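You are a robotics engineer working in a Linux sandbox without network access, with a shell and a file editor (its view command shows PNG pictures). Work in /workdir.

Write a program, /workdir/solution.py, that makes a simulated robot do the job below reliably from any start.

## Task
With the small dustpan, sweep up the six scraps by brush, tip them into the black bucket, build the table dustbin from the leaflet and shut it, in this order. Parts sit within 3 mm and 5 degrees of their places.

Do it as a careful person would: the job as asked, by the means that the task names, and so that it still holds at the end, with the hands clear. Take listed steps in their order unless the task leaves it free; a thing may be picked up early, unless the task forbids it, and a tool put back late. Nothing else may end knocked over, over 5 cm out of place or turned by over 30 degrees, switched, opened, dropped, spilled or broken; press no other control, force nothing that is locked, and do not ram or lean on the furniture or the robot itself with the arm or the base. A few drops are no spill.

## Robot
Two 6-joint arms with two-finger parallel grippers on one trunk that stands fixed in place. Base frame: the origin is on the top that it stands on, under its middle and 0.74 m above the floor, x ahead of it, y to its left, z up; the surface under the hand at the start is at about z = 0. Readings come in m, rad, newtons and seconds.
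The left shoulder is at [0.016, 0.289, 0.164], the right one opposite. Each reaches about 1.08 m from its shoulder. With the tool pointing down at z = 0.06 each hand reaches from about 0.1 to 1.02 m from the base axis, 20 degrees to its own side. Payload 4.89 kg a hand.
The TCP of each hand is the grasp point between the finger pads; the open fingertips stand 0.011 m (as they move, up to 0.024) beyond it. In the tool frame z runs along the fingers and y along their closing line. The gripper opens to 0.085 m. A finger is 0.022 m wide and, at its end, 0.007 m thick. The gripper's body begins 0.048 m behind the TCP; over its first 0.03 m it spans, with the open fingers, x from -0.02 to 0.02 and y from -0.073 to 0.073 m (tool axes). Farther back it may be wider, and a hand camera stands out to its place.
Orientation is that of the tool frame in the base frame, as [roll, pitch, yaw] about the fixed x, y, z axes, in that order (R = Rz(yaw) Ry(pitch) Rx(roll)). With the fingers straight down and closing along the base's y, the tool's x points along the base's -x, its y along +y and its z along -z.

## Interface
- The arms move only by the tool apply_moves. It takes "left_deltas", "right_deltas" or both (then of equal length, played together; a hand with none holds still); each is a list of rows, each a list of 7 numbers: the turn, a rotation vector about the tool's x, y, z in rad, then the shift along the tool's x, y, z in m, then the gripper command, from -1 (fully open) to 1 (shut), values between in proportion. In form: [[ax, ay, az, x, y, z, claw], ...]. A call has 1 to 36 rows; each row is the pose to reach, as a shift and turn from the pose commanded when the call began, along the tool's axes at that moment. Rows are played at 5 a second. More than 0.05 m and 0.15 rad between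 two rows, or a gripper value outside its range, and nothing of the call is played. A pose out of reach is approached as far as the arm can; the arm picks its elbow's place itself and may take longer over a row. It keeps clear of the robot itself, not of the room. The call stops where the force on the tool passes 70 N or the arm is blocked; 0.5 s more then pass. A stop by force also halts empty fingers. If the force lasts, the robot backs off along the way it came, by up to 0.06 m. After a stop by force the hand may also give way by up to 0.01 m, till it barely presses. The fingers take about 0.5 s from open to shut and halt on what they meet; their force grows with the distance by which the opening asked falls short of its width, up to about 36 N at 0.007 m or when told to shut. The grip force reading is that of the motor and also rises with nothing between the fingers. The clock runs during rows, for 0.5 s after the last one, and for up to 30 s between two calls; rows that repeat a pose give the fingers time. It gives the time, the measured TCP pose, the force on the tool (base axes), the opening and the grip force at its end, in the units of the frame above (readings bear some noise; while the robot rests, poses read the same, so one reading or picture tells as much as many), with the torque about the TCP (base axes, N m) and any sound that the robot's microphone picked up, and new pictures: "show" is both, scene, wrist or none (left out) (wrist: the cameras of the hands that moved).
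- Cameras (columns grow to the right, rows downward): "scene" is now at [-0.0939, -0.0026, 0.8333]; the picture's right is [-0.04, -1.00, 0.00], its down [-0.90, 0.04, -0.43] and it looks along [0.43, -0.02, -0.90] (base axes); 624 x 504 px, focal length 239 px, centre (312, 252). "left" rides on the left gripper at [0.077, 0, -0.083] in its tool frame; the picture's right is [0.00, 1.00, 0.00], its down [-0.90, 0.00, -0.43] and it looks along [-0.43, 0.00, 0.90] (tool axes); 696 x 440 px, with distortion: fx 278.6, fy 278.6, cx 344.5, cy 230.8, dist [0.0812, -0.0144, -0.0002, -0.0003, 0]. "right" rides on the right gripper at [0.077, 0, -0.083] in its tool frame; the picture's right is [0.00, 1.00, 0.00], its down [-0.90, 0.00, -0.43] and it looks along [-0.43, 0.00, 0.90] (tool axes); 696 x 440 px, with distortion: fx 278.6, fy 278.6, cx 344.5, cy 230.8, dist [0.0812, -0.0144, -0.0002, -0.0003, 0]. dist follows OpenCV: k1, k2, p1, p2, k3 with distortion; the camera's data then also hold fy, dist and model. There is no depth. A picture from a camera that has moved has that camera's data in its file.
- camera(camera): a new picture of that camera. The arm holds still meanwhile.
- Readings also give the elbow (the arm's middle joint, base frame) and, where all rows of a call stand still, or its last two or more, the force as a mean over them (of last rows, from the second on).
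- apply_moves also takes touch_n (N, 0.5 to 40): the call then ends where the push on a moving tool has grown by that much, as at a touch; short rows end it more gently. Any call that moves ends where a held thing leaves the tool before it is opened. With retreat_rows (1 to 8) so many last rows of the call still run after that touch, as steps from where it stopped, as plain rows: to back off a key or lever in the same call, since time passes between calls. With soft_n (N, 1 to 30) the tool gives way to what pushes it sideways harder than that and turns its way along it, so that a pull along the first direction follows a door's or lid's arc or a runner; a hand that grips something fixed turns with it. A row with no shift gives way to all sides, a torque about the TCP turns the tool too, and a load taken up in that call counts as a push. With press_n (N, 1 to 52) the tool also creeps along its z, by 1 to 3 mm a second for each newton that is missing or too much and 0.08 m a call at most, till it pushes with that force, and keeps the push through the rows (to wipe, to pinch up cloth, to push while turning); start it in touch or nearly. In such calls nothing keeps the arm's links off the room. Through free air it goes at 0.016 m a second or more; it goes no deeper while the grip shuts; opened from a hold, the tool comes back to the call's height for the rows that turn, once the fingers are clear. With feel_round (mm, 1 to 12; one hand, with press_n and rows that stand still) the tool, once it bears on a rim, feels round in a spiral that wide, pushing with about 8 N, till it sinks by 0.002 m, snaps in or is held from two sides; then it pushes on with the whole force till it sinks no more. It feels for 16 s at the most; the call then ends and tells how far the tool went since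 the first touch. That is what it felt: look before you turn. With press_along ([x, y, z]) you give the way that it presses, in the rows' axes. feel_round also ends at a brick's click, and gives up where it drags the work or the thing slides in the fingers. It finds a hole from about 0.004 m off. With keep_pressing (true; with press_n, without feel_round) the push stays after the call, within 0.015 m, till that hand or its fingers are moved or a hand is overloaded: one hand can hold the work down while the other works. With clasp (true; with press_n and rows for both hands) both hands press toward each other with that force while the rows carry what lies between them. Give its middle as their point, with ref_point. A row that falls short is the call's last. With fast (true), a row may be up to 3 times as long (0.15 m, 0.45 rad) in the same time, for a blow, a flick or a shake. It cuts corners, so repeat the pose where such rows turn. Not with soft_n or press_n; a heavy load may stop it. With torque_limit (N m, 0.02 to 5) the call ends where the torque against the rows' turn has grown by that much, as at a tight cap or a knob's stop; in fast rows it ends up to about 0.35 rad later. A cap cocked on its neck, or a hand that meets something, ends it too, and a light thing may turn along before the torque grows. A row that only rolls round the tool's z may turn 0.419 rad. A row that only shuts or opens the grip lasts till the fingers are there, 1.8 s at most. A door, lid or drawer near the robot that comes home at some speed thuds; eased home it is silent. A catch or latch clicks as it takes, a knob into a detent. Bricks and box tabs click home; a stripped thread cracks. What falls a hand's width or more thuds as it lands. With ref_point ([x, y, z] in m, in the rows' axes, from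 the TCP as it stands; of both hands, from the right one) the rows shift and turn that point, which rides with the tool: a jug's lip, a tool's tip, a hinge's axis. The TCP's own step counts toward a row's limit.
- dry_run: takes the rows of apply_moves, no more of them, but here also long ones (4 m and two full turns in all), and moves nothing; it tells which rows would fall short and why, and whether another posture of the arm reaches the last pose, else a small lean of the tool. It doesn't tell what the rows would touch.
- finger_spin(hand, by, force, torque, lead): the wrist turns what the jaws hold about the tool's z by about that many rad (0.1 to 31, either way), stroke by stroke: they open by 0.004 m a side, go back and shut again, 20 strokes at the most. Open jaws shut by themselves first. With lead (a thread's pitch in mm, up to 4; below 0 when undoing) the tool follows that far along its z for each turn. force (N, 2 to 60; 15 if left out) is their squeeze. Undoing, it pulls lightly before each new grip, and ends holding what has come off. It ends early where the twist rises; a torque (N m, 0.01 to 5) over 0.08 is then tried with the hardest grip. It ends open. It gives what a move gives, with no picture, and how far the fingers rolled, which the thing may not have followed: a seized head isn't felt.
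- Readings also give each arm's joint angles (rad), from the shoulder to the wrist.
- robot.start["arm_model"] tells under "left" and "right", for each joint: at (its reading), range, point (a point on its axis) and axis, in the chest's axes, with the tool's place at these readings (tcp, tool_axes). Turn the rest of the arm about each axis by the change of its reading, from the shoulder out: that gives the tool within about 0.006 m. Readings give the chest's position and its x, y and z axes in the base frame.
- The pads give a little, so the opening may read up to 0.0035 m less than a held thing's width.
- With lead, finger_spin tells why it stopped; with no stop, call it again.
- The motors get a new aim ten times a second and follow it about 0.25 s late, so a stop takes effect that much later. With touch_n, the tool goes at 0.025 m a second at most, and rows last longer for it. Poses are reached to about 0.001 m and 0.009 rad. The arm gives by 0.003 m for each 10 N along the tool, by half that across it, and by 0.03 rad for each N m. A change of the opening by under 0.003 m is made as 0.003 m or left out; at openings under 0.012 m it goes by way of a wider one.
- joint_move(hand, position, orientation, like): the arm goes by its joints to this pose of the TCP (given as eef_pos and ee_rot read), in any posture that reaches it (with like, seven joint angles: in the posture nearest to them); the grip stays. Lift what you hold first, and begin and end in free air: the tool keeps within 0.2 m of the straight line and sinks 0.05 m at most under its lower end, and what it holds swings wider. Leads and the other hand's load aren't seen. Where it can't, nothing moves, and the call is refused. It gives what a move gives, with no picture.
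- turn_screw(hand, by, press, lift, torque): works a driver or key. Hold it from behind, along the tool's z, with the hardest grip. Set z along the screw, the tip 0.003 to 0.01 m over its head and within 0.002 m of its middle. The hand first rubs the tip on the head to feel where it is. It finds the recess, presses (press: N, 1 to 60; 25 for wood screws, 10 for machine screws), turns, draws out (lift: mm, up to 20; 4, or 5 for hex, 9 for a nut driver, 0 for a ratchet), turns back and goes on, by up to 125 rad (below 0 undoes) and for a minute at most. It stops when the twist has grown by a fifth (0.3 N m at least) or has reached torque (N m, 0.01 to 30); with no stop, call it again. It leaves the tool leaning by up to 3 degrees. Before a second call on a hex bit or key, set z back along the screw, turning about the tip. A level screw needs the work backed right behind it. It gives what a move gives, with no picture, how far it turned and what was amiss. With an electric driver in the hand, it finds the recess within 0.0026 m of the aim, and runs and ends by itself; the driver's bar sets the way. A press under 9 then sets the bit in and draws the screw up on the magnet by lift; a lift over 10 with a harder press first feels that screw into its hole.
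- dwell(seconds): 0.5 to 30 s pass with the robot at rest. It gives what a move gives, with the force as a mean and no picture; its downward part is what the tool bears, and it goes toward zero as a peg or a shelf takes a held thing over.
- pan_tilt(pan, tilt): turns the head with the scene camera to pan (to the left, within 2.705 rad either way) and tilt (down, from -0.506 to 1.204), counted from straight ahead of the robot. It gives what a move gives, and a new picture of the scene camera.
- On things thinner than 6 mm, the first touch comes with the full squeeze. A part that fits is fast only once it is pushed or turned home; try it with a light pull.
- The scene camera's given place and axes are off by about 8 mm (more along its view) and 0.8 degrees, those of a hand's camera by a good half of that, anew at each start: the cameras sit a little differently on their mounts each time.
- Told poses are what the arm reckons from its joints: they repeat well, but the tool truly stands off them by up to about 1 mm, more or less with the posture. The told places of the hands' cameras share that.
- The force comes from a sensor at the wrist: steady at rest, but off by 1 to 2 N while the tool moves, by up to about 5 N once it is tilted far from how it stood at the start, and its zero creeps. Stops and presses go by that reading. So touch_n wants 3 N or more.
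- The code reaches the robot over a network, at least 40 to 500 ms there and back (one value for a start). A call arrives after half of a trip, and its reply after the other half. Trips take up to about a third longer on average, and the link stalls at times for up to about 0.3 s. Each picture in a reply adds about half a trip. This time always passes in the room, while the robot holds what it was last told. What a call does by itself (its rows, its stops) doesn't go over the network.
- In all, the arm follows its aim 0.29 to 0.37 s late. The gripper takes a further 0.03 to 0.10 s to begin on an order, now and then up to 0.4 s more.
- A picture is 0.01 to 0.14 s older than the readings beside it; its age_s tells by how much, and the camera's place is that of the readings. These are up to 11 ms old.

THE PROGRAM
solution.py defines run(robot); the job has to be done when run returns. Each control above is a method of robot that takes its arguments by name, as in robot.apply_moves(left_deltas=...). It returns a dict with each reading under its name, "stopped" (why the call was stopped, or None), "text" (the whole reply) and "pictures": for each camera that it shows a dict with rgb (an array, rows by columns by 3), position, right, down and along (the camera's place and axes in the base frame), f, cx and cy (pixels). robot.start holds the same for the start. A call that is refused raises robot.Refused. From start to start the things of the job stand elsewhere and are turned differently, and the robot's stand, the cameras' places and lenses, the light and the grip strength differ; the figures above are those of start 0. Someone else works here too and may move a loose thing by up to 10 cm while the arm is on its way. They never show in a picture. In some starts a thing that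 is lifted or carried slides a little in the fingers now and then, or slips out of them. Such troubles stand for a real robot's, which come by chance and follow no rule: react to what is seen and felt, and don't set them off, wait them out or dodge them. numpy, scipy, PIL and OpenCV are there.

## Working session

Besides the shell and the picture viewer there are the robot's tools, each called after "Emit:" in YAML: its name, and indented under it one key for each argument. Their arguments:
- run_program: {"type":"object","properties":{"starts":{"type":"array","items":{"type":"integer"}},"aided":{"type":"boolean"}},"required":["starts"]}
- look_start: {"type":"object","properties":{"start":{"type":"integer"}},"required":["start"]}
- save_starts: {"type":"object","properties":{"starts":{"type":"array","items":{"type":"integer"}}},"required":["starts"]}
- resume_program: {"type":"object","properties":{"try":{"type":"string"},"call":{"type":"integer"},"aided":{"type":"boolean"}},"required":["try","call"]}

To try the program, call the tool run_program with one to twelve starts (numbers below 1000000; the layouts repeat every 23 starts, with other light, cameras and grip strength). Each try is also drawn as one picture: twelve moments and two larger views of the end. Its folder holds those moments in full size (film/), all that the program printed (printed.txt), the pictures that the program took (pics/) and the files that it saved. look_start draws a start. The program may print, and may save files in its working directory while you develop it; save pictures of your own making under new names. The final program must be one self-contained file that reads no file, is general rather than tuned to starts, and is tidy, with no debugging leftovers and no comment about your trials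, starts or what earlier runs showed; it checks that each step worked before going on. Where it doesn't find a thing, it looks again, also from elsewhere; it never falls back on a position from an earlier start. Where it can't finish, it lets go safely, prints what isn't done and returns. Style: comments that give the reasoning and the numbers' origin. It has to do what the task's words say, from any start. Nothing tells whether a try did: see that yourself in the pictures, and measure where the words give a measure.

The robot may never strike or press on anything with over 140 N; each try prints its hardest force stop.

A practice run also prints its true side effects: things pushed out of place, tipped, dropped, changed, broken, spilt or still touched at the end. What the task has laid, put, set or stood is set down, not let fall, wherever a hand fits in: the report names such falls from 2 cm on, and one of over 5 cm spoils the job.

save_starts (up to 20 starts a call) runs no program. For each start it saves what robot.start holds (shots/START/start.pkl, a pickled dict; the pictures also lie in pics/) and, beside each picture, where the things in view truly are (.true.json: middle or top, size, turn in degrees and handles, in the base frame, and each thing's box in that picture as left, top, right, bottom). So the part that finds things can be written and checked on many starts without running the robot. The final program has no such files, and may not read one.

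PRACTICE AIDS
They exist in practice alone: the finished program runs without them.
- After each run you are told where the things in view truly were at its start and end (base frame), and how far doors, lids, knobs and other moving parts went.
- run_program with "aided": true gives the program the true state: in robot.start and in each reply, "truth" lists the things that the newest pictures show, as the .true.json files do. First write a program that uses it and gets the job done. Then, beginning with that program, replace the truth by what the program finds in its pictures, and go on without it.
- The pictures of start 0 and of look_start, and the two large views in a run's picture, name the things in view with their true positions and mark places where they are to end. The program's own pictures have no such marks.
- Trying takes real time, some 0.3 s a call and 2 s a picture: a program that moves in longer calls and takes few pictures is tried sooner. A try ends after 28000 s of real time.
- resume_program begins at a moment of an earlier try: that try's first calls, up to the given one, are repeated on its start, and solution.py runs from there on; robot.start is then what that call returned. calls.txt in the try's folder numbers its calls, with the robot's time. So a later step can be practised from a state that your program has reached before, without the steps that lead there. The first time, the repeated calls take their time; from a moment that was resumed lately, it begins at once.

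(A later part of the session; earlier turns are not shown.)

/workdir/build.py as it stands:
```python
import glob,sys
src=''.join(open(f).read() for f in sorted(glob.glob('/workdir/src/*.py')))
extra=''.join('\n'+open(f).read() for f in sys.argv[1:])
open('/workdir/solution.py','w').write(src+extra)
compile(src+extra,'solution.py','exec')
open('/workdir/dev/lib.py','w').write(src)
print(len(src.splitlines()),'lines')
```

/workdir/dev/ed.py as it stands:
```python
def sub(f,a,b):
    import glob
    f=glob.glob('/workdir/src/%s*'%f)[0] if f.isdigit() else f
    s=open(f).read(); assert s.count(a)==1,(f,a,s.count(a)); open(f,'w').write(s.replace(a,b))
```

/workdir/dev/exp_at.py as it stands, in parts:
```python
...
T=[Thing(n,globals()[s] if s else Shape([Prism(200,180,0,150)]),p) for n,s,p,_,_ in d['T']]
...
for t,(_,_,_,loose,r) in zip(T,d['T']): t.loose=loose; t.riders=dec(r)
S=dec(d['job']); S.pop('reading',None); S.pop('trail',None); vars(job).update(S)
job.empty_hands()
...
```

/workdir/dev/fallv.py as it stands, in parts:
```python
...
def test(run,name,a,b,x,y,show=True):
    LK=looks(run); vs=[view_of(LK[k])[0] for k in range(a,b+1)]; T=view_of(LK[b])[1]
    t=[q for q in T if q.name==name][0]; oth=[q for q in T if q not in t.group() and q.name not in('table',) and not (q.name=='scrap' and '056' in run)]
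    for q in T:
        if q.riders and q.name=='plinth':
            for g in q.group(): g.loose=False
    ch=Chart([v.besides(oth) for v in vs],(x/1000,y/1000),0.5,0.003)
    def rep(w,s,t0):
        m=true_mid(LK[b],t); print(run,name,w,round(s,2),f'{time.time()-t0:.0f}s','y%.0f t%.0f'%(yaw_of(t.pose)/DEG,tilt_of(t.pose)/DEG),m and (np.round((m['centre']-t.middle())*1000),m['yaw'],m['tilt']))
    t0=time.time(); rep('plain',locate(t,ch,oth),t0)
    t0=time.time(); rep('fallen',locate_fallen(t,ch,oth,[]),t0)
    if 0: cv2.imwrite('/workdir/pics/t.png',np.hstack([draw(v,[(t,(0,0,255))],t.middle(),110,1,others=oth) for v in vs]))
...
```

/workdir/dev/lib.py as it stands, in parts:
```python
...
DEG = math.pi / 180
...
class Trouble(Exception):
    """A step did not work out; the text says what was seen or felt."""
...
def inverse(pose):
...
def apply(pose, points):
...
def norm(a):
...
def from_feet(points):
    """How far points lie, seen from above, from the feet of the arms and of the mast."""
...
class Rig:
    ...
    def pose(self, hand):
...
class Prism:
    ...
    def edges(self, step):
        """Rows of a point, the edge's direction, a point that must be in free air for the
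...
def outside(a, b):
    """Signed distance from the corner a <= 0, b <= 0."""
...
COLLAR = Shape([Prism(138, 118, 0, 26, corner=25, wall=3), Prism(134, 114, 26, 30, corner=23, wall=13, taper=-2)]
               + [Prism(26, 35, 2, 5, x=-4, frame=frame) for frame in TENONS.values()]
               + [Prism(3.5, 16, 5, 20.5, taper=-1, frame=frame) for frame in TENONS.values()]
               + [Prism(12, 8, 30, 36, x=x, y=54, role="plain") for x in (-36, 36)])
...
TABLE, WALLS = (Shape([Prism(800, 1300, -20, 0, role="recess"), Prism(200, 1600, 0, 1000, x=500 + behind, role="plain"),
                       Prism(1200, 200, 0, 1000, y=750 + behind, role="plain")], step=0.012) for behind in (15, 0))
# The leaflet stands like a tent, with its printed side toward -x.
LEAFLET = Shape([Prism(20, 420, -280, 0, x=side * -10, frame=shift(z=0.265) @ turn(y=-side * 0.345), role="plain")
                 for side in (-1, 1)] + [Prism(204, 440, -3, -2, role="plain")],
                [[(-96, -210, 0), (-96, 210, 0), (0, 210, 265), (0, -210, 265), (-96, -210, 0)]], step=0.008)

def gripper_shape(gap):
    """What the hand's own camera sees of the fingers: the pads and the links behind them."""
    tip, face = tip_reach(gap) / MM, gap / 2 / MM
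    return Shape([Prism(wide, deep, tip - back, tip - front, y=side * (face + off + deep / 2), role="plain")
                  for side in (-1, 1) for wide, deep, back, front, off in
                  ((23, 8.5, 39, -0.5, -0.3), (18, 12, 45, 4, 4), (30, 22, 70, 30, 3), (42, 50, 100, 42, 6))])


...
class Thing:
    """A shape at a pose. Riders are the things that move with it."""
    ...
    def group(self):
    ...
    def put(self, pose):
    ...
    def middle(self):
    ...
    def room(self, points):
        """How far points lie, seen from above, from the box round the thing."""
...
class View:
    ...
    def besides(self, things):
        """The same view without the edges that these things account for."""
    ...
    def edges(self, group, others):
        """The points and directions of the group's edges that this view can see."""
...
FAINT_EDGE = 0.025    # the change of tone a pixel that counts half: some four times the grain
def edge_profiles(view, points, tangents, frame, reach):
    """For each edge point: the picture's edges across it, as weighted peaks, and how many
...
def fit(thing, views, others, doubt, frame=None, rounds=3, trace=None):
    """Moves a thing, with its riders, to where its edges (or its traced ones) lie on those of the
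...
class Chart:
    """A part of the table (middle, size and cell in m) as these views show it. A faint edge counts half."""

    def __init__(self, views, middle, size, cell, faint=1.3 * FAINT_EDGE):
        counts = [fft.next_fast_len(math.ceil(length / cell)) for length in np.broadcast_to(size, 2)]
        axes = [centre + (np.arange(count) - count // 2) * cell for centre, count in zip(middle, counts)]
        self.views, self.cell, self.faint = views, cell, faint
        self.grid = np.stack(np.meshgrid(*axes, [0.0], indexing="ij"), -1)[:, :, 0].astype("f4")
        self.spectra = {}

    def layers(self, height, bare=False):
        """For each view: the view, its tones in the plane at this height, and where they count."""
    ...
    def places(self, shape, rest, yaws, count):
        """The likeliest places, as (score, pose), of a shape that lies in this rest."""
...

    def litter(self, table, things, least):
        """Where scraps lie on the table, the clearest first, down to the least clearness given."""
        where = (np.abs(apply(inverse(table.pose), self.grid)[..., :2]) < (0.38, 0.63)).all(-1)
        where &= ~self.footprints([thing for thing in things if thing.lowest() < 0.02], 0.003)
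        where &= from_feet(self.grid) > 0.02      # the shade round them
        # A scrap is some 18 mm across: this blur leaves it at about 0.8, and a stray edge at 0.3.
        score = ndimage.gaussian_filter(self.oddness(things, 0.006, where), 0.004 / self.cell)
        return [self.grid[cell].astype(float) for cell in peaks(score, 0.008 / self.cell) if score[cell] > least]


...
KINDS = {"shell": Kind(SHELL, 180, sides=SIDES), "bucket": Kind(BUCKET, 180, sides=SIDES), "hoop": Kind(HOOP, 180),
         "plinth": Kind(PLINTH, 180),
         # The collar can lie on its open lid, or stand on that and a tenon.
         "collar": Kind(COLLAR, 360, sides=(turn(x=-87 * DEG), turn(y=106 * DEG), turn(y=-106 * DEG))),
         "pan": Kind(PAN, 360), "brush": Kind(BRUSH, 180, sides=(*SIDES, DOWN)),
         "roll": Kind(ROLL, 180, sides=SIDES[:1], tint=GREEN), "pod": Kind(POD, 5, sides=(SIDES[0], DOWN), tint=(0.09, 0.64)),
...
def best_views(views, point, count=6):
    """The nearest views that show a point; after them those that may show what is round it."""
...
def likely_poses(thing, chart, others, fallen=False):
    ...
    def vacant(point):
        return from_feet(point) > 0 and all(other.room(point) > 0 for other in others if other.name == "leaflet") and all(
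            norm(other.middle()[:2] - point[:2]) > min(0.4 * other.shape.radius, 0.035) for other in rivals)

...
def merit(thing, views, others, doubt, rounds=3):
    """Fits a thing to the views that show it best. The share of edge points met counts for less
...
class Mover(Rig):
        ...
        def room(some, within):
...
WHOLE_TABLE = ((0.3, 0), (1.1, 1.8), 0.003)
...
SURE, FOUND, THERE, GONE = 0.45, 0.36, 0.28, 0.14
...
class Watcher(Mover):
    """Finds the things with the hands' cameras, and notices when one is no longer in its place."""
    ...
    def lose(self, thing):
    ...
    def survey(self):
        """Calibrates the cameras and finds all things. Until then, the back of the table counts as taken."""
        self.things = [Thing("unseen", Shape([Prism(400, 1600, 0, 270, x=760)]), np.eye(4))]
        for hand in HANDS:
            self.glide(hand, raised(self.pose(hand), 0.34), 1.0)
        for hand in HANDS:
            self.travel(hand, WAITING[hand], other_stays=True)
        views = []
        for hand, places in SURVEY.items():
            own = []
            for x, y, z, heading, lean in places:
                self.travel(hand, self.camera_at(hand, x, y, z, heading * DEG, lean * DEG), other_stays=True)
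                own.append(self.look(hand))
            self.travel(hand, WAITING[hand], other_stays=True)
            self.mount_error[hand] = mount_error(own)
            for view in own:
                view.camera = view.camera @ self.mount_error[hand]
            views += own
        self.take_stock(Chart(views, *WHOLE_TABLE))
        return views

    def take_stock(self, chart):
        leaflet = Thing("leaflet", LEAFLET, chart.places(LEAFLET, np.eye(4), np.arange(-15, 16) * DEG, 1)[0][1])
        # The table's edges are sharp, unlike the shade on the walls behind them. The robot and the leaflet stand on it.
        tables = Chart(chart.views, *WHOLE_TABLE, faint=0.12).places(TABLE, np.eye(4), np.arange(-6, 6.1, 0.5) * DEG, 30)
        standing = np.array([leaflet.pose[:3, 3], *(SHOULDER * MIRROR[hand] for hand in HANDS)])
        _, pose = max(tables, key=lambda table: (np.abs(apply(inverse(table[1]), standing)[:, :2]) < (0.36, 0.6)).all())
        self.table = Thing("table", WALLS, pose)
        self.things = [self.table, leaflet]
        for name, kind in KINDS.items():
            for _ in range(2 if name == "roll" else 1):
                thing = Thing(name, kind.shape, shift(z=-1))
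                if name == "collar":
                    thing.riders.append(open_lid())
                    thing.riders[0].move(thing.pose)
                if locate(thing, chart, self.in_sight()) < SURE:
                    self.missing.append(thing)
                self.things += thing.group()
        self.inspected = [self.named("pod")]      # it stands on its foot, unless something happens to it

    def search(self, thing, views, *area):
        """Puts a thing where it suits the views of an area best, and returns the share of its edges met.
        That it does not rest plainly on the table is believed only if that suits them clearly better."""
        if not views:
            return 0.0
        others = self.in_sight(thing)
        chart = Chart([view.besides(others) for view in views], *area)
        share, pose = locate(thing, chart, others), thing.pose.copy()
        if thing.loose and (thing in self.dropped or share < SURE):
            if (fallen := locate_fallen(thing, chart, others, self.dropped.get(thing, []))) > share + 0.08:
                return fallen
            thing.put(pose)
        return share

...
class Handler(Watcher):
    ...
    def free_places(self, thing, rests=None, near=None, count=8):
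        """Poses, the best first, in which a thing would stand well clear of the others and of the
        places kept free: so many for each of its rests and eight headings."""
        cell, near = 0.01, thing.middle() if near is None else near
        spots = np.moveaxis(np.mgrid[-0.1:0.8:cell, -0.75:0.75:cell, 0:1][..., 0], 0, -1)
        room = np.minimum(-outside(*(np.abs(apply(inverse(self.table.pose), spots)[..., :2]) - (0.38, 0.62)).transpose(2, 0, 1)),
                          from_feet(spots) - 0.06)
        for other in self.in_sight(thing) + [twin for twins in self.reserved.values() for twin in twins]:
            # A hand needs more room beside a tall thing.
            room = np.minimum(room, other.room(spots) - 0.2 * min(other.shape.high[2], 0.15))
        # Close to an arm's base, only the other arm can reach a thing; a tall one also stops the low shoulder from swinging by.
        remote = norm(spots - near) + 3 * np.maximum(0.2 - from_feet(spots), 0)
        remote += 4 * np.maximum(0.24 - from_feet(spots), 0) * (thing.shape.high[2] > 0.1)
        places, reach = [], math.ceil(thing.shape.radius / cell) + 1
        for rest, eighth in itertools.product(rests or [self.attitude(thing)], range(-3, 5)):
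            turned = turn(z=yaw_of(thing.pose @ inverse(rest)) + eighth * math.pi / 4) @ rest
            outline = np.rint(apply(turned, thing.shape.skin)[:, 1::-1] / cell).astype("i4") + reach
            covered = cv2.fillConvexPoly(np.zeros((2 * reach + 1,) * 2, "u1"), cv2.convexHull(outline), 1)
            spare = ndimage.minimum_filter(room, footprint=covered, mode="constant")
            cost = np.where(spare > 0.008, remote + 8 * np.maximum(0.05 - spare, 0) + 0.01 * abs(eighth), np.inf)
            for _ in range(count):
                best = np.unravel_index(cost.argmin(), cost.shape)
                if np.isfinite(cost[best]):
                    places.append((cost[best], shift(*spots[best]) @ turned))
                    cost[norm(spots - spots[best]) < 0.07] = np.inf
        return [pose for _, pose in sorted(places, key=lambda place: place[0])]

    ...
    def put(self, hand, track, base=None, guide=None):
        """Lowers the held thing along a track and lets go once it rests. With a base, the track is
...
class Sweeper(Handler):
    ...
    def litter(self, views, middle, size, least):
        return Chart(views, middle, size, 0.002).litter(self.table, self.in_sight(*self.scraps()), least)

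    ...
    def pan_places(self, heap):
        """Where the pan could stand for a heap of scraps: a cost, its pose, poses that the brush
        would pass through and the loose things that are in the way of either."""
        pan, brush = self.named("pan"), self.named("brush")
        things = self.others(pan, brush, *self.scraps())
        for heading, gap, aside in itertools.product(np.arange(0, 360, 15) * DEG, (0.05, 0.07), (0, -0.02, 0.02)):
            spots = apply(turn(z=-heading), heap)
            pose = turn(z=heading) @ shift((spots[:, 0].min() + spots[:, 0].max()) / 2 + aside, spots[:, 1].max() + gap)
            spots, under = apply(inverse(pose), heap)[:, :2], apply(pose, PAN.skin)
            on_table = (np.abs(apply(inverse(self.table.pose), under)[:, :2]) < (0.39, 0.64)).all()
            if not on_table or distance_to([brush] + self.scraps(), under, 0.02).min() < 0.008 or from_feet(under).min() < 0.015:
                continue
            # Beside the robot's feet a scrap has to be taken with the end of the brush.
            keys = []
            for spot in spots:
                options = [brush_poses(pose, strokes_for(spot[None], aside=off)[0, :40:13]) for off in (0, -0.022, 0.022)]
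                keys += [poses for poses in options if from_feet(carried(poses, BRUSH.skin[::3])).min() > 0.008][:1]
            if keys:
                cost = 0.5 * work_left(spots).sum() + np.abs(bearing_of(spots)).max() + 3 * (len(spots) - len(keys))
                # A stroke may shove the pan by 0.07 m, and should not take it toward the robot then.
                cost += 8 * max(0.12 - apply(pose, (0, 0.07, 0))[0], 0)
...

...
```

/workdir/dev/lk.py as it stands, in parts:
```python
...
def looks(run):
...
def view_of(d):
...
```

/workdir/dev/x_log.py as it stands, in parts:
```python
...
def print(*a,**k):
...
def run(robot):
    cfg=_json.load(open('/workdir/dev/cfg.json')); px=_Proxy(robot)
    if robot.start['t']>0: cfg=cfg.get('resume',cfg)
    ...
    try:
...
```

```bash
cd /workdir; cut -c1-190 runs/059_start29/log.txt | tail -42
```

```text
[ 825     0] lose collar
[ 825     0] ==== 8 click the collar on (real 1543s)
[ 825     0] seat collar 0.021
[ 825     0]  find collar
[ 841  1592]   locate collar 0.22 (271.4 148.5 0.0 y-89 t0.0)  | true-mid [29. 49. 67.] y-83.0 t107
[ 841  1592]   fallen collar pic 154 0.39 (275.5 213.8 90.5 y91 t107.9)  | true-mid [-2. -0.  0.] y-83.0 t107 25s
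[ 841  1592]   scan
[ 874  1659]   locate collar 0.24 (617.8 -779.1 -0.0 y104 t0.0)  | true-mid [-343.  973.   67.] y-83.0 t107
[ 874  1659]   fallen collar pic 162 0.43 (307.3 740.6 57.3 y-0 t75.3)  | true-mid [ -20. -558.   11.] y-83.0 t107 55s
[ 891  1710]   locate collar 0.13 (53.9 725.6 -0.0 y-180 t0.0)  | true-mid [ 233. -542.   67.] y-83.0 t107
[ 891  1710]   fallen collar pic 166 0.28 (357.2 750.8 52.9 y-5 t57.2)  | true-mid [ -69. -562.   11.] y-83.0 t107 21s
[ 891  1710]  RAISE AttributeError 'NoneType' object has no attribute 'add' in seat
[ 891  1710] Traceback (most recent call last):
  File "solution.py", line 3059, in run
    L(f'==== {i} {what} (real {_time.time()-_S["t0"]:.0f}s)'); job.persist(lambda _:step(),2)
                                                               ~~~~~~~~~~~^^^^^^^^^^^^^^^^^^^
  File "solution.py", line 2218, in persist
    return step(0.25 * attempt)
  File "solution.py", line 3059, in <lambda>
    L(f'==== {i} {what} (real {_time.time()-_S["t0"]:.0f}s)'); job.persist(lambda _:step(),2)
                                                                                    ~~~~^^
  File "solution.py", line 2833, in fit_collar
    self.seat(self.named("collar"), [shift(z=COLLAR_FOOT + UNCLICKED)], 0.021, guide="hoop")
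    ~~~~~~~~~^^^^^^^^^^^^^^^^^^^^^^^^^^^^^^^^^^^^^^^^^^^^^^^^^^^^^^^^^^^^^^^^^^^^^^^^^^^^^^^
  File "solution.py", line 2965, in g
    try: r=f(self,*a,**k)
           ~^^^^^^^^^^^^^
  File "solution.py", line 2744, in seat
    self.persist(once, 6)
    ~~~~~~~~~~~~^^^^^^^^^
  File "solution.py", line 2218, in persist
    return step(0.25 * attempt)
  File "solution.py", line 2728, in once
    self.stand_up(thing)
    ~~~~~~~~~~~~~^^^^^^^
  File "solution.py", line 1984, in stand_up
    self.toppled.add(thing)
    ^^^^^^^^^^^^^^^^
AttributeError: 'NoneType' object has no attribute 'add'

[ 891  1710] PRINT CRASH
[ 897  1741] END real 1811s cpu 113 rss 387
```

```bash
cd /workdir; sed -i "s/S.pop('trail',None);/S.pop('trail',None); S.pop('toppled',None);/" dev/exp_at.py; cat > /tmp/e.py <<'E'
import sys; sys.path.insert(0,'/workdir/dev')
from ed import sub
sub('54','''    """A part of the table (middle, size and cell in m) as these views show it. A faint edge counts half."""

    def __init__(self, views, middle, size, cell, faint=1.3 * FAINT_EDGE):''','''    """A part of the table (middle, size and cell in m) as these views show it. A faint edge counts half."""

    def __init__(self, views, table, middle, size, cell, faint=1.3 * FAINT_EDGE):''')
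sub('54','self.views, self.cell, self.faint = views, cell, faint','self.views, self.table, self.cell, self.faint = views, table, cell, faint')
sub('54','''    def litter(self, table, things, least):''','''    def litter(self, things, least):''')
sub('54','''        where = (np.abs(apply(inverse(table.pose), self.grid)[..., :2]) < (0.38, 0.63)).all(-1)
''','''        where = inland(self.table.pose, self.grid) > 0.02
''')
sub('54','''        return from_feet(point) > 0 and all(other.room(point) > 0 for other in others if other.name == "leaflet") and all(
''','''        tents = [other.room(point) for other in others if other.name == "leaflet"]
        return min(from_feet(point), inland(chart.table.pose, point), *tents) > 0 and all(
''')
sub('41','''# The leaflet stands like''','''# The leaflet stands like''')
sub('41','''def gripper_shape(gap):''','''def inland(table, points):
    """How far points lie, seen from above, inside the edges of the table at this pose."""
    return ((0.4, 0.65) - np.abs(apply(inverse(table), points)[..., :2])).min(-1)


def gripper_shape(gap):''')
sub('62','''        self.take_stock(Chart(views, *WHOLE_TABLE))
        return views

    def take_stock(self, chart):
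        leaflet = Thing("leaflet", LEAFLET, chart.places(LEAFLET, np.eye(4), np.arange(-15, 16) * DEG, 1)[0][1])
''','''        self.take_stock(views)
        return views

    def take_stock(self, views):
        self.table = Thing("table", WALLS)
        chart = Chart(views, self.table, *WHOLE_TABLE)
        leaflet = Thing("leaflet", LEAFLET, chart.places(LEAFLET, np.eye(4), np.arange(-15, 16) * DEG, 1)[0][1])
''')
sub('62','Chart(chart.views, *WHOLE_TABLE, faint=0.12)','Chart(views, self.table, *WHOLE_TABLE, faint=0.12)')
sub('62','''        _, pose = max(tables, key=lambda table: (np.abs(apply(inverse(table[1]), standing)[:, :2]) < (0.36, 0.6)).all())
        self.table = Thing("table", WALLS, pose)
''','''        self.table.put(max((pose for _, pose in tables), key=lambda pose: inland(pose, standing).min() > 0.045))
''')
sub('62','Chart([view.besides(others) for view in views], *area)','Chart([view.besides(others) for view in views], self.table, *area)')
sub('70','Chart(views, middle, size, 0.002).litter(self.table, self.in_sight','Chart(views, self.table, middle, size, 0.002).litter(self.in_sight')
sub('70','''            on_table = (np.abs(apply(inverse(self.table.pose), under)[:, :2]) < (0.39, 0.64)).all()
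''','''            on_table = inland(self.table.pose, under).min() > 0.01
''')
sub('64','''        room = np.minimum(-outside(*(np.abs(apply(inverse(self.table.pose), spots)[..., :2]) - (0.38, 0.62)).transpose(2, 0, 1)),
                          from_feet(spots) - 0.06)
''','''        room = np.minimum(inland(self.table.pose, spots) - 0.025, from_feet(spots) - 0.06)
''')
sub('/workdir/dev/fallv.py',"Chart([v.besides(oth) for v in vs],","Chart([v.besides(oth) for v in vs],T[0],")
E
python3 /tmp/e.py; python3 build.py dev/x_log.py; grep -n "Chart(" dev/x_log.py | cut -c1-200; cd dev; export OMP_NUM_THREADS=1; cat > /tmp/a.py <<'E'
import sys,time; sys.path.insert(0,'/workdir/dev')
from lk import *
for n in map(int,sys.argv[1:]):
    L=looks('058_start%d'%n); V=[view_of(L[k])[0] for k in sorted(L)[:12]]; T=view_of(L[sorted(L)[13]])[1]
    w=Watcher.__new__(Watcher); w.missing=[]; w.things=[]; w.take_stock(V)
    print(n,w.table.pose[:2,3].round(3),[t.name for t in w.missing],[(t.name,round(1000*min(norm(t.middle()-o.middle()) for o in T if o.name==t.name))) for t in w.things[2:] if min(norm(t.middle()-o.middle()) for o in T if o.name==t.name)>0.003],flush=True)
E
python3 /tmp/a.py 24 25 26 27 28 29 & python3 /tmp/a.py 30 31 32 33 34 35; wait
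```

```text
2896 lines
30 [ 0.321 -0.072] [] []
24 [0.324 0.078] ['collar'] []
31 [ 0.321 -0.021] [] []
25 [0.321 0.027] [] [('pan', 4)]
32 [ 0.321 -0.072] [] [('pan', 3)]
26 [0.321 0.027] ['collar'] []
27 [ 0.273 -0.12 ] [] [('hook', 4)]
33 [ 0.321 -0.072] ['collar'] []
28 [0.321 0.129] ['collar'] [('collar', 4), ('lid', 5), ('pan', 3)]
34 [0.321 0.027] ['collar'] []
29 [0.324 0.126] [] [('pan', 3)]
35 [ 0.321 -0.021] [] []
```

```bash
cd /workdir; for n in $(seq 24 35); do echo -n "$n: "; grep "locate collar\|fallen collar" runs/058_start$n/log.txt | awk '{for(i=1;i<=NF;i++){if($i=="locate")printf "L%s ",$(i+2); if($i=="fallen")printf "F%s ",$(i+4)}}'; echo; done; cd dev; export OMP_NUM_THREADS=1; cat > /tmp/a.py <<'E'
import sys,time; sys.path.insert(0,'/workdir/dev')
from lk import *
hit=np.zeros(len(COLLAR.points)); cnt=hit.copy()
from scipy.spatial import cKDTree
tree=cKDTree(COLLAR.points)
for n in range(24,36):
    L=looks('058_start%d'%n); V=[view_of(L[k])[0] for k in sorted(L)[:12]]; T=view_of(L[sorted(L)[13]])[1]
    t=[q for q in T if q.name=='collar'][0]; oth=[q for q in T if q not in t.group() and q.name!='table']
    for v in best_views(V,t.middle()):
        p,tg=v.edges([t],oth+t.riders)
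        if len(p)<5: continue
        w,pl,_=edge_profiles(v,p,tg,np.eye(4),8); s=(w*np.exp(-.5*(pl/.6)**2)).max(1)
        i=tree.query(apply(inverse(t.pose),p))[1]; np.add.at(hit,i,s); np.add.at(cnt,i,1)
P=COLLAR.points*1000; G=collections.defaultdict(lambda:[0,0])
for p,h,c,tg in zip(P,hit,cnt,COLLAR.tangents):
    d=outside(abs(p[0])-44,abs(p[1])-34)-25
    k=('v',0,round(d/8)*8) if abs(tg[2])>.5 else ('h',round(p[2]),round(d) if d<1 else 'ten')
    G[k][0]+=h; G[k][1]+=c
for k,(h,c) in G.items():
    if c>100: print(k,int(c),round(h/c,2))
E
python3 /tmp/a.py
```

```text
24: L0.47 
25: L0.46 
26: L0.46 
27: L0.56 
28: L0.39 L0.48 
29: L0.52 L0.23 F0.41 L0.32 F0.23 L0.18 F0.17 
30: L0.47 
31: L0.46 
32: L0.51 
33: L0.47 
34: L0.47 
35: L0.45 L0.45 F0.48 L0.41 F0.46 L0.46 F0.49 L0.46 F0.51 
('h', 26, 0) 6698 0.54
('h', 0, 0) 2006 0.45
('h', 0, -3) 1361 0.42
('v', 0, 0) 540 0.4
('h', 30, -2) 4009 0.45
('h', 30, -15) 3629 0.39
('h', 26, -13) 1109 0.32
('h', 5, 'ten') 2647 0.67
('h', 2, 'ten') 1174 0.67
('v', 0, 24) 181 0.46
('h', 20, 'ten') 1243 0.54
('v', 0, 16) 1308 0.53
```

```bash
cd /workdir/dev; export OMP_NUM_THREADS=1; cat > /tmp/a.py <<'E'
import sys,time; sys.path.insert(0,'/workdir/dev')
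from lk import *
import lib
for n in map(int,sys.argv[1:]):
    L=looks('058_start%d'%n); V=[view_of(L[k])[0] for k in sorted(L)[:12]]; T=view_of(L[sorted(L)[13]])[1]
    o=[]
    for t in T:
        if t.name in KINDS:
            oth=[q for q in T if q not in t.group() and q.name!='table']
            s,c=fit(t,best_views(V,t.middle()),oth,(0.004,0.004,0,0,0,0.1)); m=merit(t,V,oth,(0.004,0.004,0,0,0,0.1))
            if m<0.52: o.append('%s %.2f/%d %.2f'%(t.name,s,c,m))
    print(n,*o,sep=' | ')
E
python3 /tmp/a.py 24 25 26 27 28 29 & python3 /tmp/a.py 30 31 32 33 34 35; wait
```

```text
24 | collar 0.45/1727 0.45
25 | collar 0.50/1814 0.49
26 | collar 0.46/2072 0.45
27 | hook 0.49/602 0.49
28 | bucket 0.50/498 0.49 | collar 0.44/1302 0.43
29 | bucket 0.52/413 0.51 | plinth 0.53/3511 0.51 | collar 0.51/1515 0.50 | roll 0.50/1009 0.50
30 | collar 0.48/3590 0.47 | brush 0.53/512 0.51 | roll 0.50/523 0.49
31 | collar 0.46/2839 0.46
32 | collar 0.52/3435 0.51
33 | collar 0.46/2900 0.46 | pan 0.52/768 0.51 | brush 0.52/528 0.51
34 | collar 0.46/2059 0.45
35 | collar 0.45/3244 0.45
```

```bash
cd /workdir; cat > /tmp/e.py <<'E'
import sys; sys.path.insert(0,'/workdir/dev')
from ed import sub
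sub('62','SURE, FOUND, THERE, GONE = 0.45, 0.36, 0.28, 0.14','SURE, FOUND, THERE, GONE = 0.42, 0.35, 0.28, 0.14')
sub('64','''        self.lose(thing)
        raise Trouble(f"{reason} the {thing.name}")''','''        self.lose(thing)
        self.dropped[thing] = []      # it may lie quite otherwise than was thought
        raise Trouble(f"{reason} the {thing.name}")''')
E
python3 /tmp/e.py; python3 build.py dev/x_log.py
```

```text
2897 lines
```

Emit:
resume_program:
  try: "058_start29"
  call: 840
  aided: true

```text
start 29: the program ran to its end; ended at 1723 s after 81 calls; force stops 0; side effects: none; picture: runs/060_start29/film.png
truly, at the start (base frame, m): small dustpan middle [0.186, -0.226, 0.02], turned 23.0 degrees; black bucket middle [0.25, 0.521, 0.057], turned -151.0 degrees; bin plinth middle [0.27, 0.098, 0.011], turned -90.0 degrees; small bag roll middle [0.436, 0.104, 0.013], turned -124.0 degrees; small bag roll middle [0.127, 0.099, 0.013], turned -110.0 degrees; charcoal pod middle [0.57, -0.165, 0.012], turned -73.0 degrees; liner hoop middle [0.405, 0.252, 0.006], turned -82.0 degrees; bin shell middle [0.223, 0.268, 0.069], turned 173.0 degrees; lid collar middle [0.508, 0.514, 0.018], turned 64.0 degrees; brush comb middle [0.351, -0.172, 0.011], turned 146.0 degrees; brush hook middle [0.494, -0.161, 0.012], turned -161.0 degrees; label clip middle [0.135, -0.026, 0.009], turned -124.0 degrees; leaflet middle [0.618, 0.111, 0.133], turned -87.0 degrees; hand brush middle [0.435, -0.192, 0.042], turned -10.0 degrees; paper crumb middle [0.385, -0.023, 0.007], turned 14.0 degrees; bristles middle [0.436, -0.184, 0.015], turned to -0.0 degrees (shut -45.0, open 45.0)
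truly, at the end (base frame, m): small dustpan middle [0.256, -0.299, 0.02], turned 15.0 degrees; black bucket middle [0.283, 0.1, 0.103], turned -90.0 degrees; bin plinth middle [0.281, 0.099, 0.011], turned -90.0 degrees; liner hoop middle [0.282, 0.1, 0.156], turned -90.0 degrees; bin shell middle [0.281, 0.099, 0.081], turned 90.0 degrees; lid collar middle [0.268, 0.099, 0.158], turned -90.0 degrees; brush comb middle [0.351, -0.172, 0.011], turned 146.0 degrees; brush hook middle [0.494, -0.161, 0.012], turned -161.0 degrees; label clip middle [0.135, -0.026, 0.009], turned -124.0 degrees; table bin lid middle [0.338, 0.099, 0.225], turned to 96.0 degrees (shut 0.0, open 96.0); leaflet middle [0.623, 0.112, 0.133], turned -90.0 degrees; hand brush middle [0.433, -0.191, 0.042], turned -10.0 degrees; bristles middle [0.432, -0.2, 0.015], turned to 0.0 degrees (shut -45.0, open 45.0)
truly, parts that move: bristles turns from -45 (shut) to 45 (open) degrees: -0 at the start, -0 to -0 on the way, 0 at the end; table bin lid turns from 0 (shut) to 96 (open) degrees: 96 at the start, 96 to 96 on the way, 96 at the end; bristles turns from -45 (shut) to 45 (open) degrees: 0 at the start, 0 to 0 on the way, 0 at the end; bristles turns from -45 (shut) to 45 (open) degrees: -0 at the start, -0 to -0 on the way, -0 at the end
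```

```bash
cd /workdir; cut -c1-170 runs/060_start29/log.txt | grep -v "lose\|RAISE" | tail -60
```

```text
[ 829  1589] feel left True left [ -0.2  -0.1 -16.9] F [ 1. -0.  0.]
[ 832  1594] ==== 8 click the collar on (real 34s)
[ 832  1594] seat collar 0.021
[ 832  1594]  find collar
[ 848  1616]   locate collar 0.43 (501.2 520.1 0.0 y64 t0.0)  | true-mid [-1. -0. -0.] y64.0 t0
[ 853  1630]   fu collar pic155 0.44/524 d[ 1.1 -0.9  0. ] 0.0deg (502.3 519.2 0.0 y64 t0.0)  | true-mid [-2.  0. -0.] y64.0 t0
[ 855  1636]   feel left False left [-0.6 -0.2 -0.3] F [ 0.  0. -0.]
[ 856  1637]   grip left 16.0
[ 857  1637]   fu collar pic156 0.42/388 d[ 3.5 -1.3 -0.4] 2.7deg (506.3 518.8 -0.5 y62 t0.3)  | true-mid [-2.  1.  2.] y61.0 t0
[ 859  1640]  hold collar pic157 0.69/286 0.69/286  d[-0.1  0.5  0.1] r[0.  0.2 0. ] (506.0 518.4 24.4 y62 t0.2)  | true-mid [-1.  2.  2.] y61.0 t1
[ 859  1640]  put left to(281.9 99.7 141.0 y-90 t0.0) plinth hoop
[ 865  1654]   hold collar pic158 0.47/286 0.56/286  d[-1.  -0.6 -4.3] r[ 3.9 -0.3 -0.8] (283.6 97.3 192.1 y-90 t3.8)  | true-mid [ 1. -0. -2.] y-88.0 t2
[ 865  1654]   sight 0.41/251 0.40/250  d[1.3 0.2] 0.1deg | true-mid [-2.  0.  0.] y-90.0 t0
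[ 867  1656]   hold collar pic159 0.51/286 0.55/286  d[-1.6 -0.7 -4.4] r[ 3.7 -0.8 -1.1] (283.9 100.2 187.3 y-90 t0.3)  | true-mid [ 0. -0. -2.] y-89.0 t3
[ 867  1656]   sight 0.44/228 0.42/221  d[-0.6 -0.3] 0.0deg | true-mid [-0.  1.  0.] y-90.0 t0
[ 870  1662]   feel left False left [-0.8 -0.3 -0.4] F [ 1.  1. -2.]
[ 871  1663]   feel left False left [-0.5  0.5 -1.5] F [ 1.  0. -0.]
[ 872  1665]   feel left True left [  0.6  -0.2 -11.1] F [ 1. -0. -2.]
[ 873  1667]   feel left True left [ 0.5  0.  -5.3] F [ 0.  1. -2.]
[ 887  1685]  fu plinth pic162 0.41/608 d[ 0.2 -0.1  0. ] 0.8deg (282.1 99.6 -0.0 y-90 t0.0)  | true-mid [-1.  0.  0.] y-90.0 t0
[ 887  1685]  sits True pic 162 0.39/1658 0.46/1656 (282.1 99.6 141.0 y-90 t0.0)  | true-mid [-1.  0.  0.] y-90.0 t0 [-0.  0. -0.]
[ 887  1685] press collar
[ 888  1688]  grip left 0.0
[ 891  1693]  grip right 0.0
[ 895  1701]  feel left False left [-1.1  0.   0.3] F [ 1.  1. -1.]
[ 896  1705]  feel right False left [-0.5 -0.3 -0.9] F [-2.  0.  1.]
[ 897  1707]  press 5 left z0.1924 F[-0.  2.  5.] right z0.1930 F[-1.  1.  1.]
[ 898  1710]  press 10 left z0.1923 F[1. 6. 8.] right z0.1919 F[-2. -4.  8.]
[ 899  1712]  HEARD snap
[ 899  1712]  press 15 left z0.1915 F[-1. 10. 12.] right z0.1910 F[-2. -7. 13.]
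[ 906  1722] END real 216s cpu 8 rss 168
```

```bash
cd /workdir; ls; wc -l src/*.py; cat dev/cfg.json; ls runs 2>/dev/null | tail -5; ls -d */ | head -30
```

```text
build.py
dev
layouts.py
lg
pics
plotlay.py
runs
shots
solution.py
src
src_048
src_055
src_056
src_057
src_058
start0
   119 src/10_geometry.py
   153 src/20_body.py
   107 src/30_rig.py
   113 src/40_shapes.py
    68 src/41_parts.py
   273 src/50_sight.py
    43 src/52_calibration.py
   300 src/54_search.py
    90 src/56_grasps.py
   226 src/60_mover.py
   210 src/62_watcher.py
   596 src/64_handler.py
   314 src/70_sweep.py
   260 src/80_build.py
    25 src/90_run.py
  2897 total
{"cap":6000,"resume":{"cap":1500,"snap":"/workdir/runs/058_start29/snap8.pkl","exp":"/workdir/dev/exp_at.py","at":"/workdir/runs/058_start29/at840_travel.pkl","go":1,"last":8}}
058_start33
058_start34
058_start35
059_start29
060_start29
dev/
pics/
runs/
shots/
src/
src_048/
src_055/
src_056/
src_057/
src_058/
start0/
```

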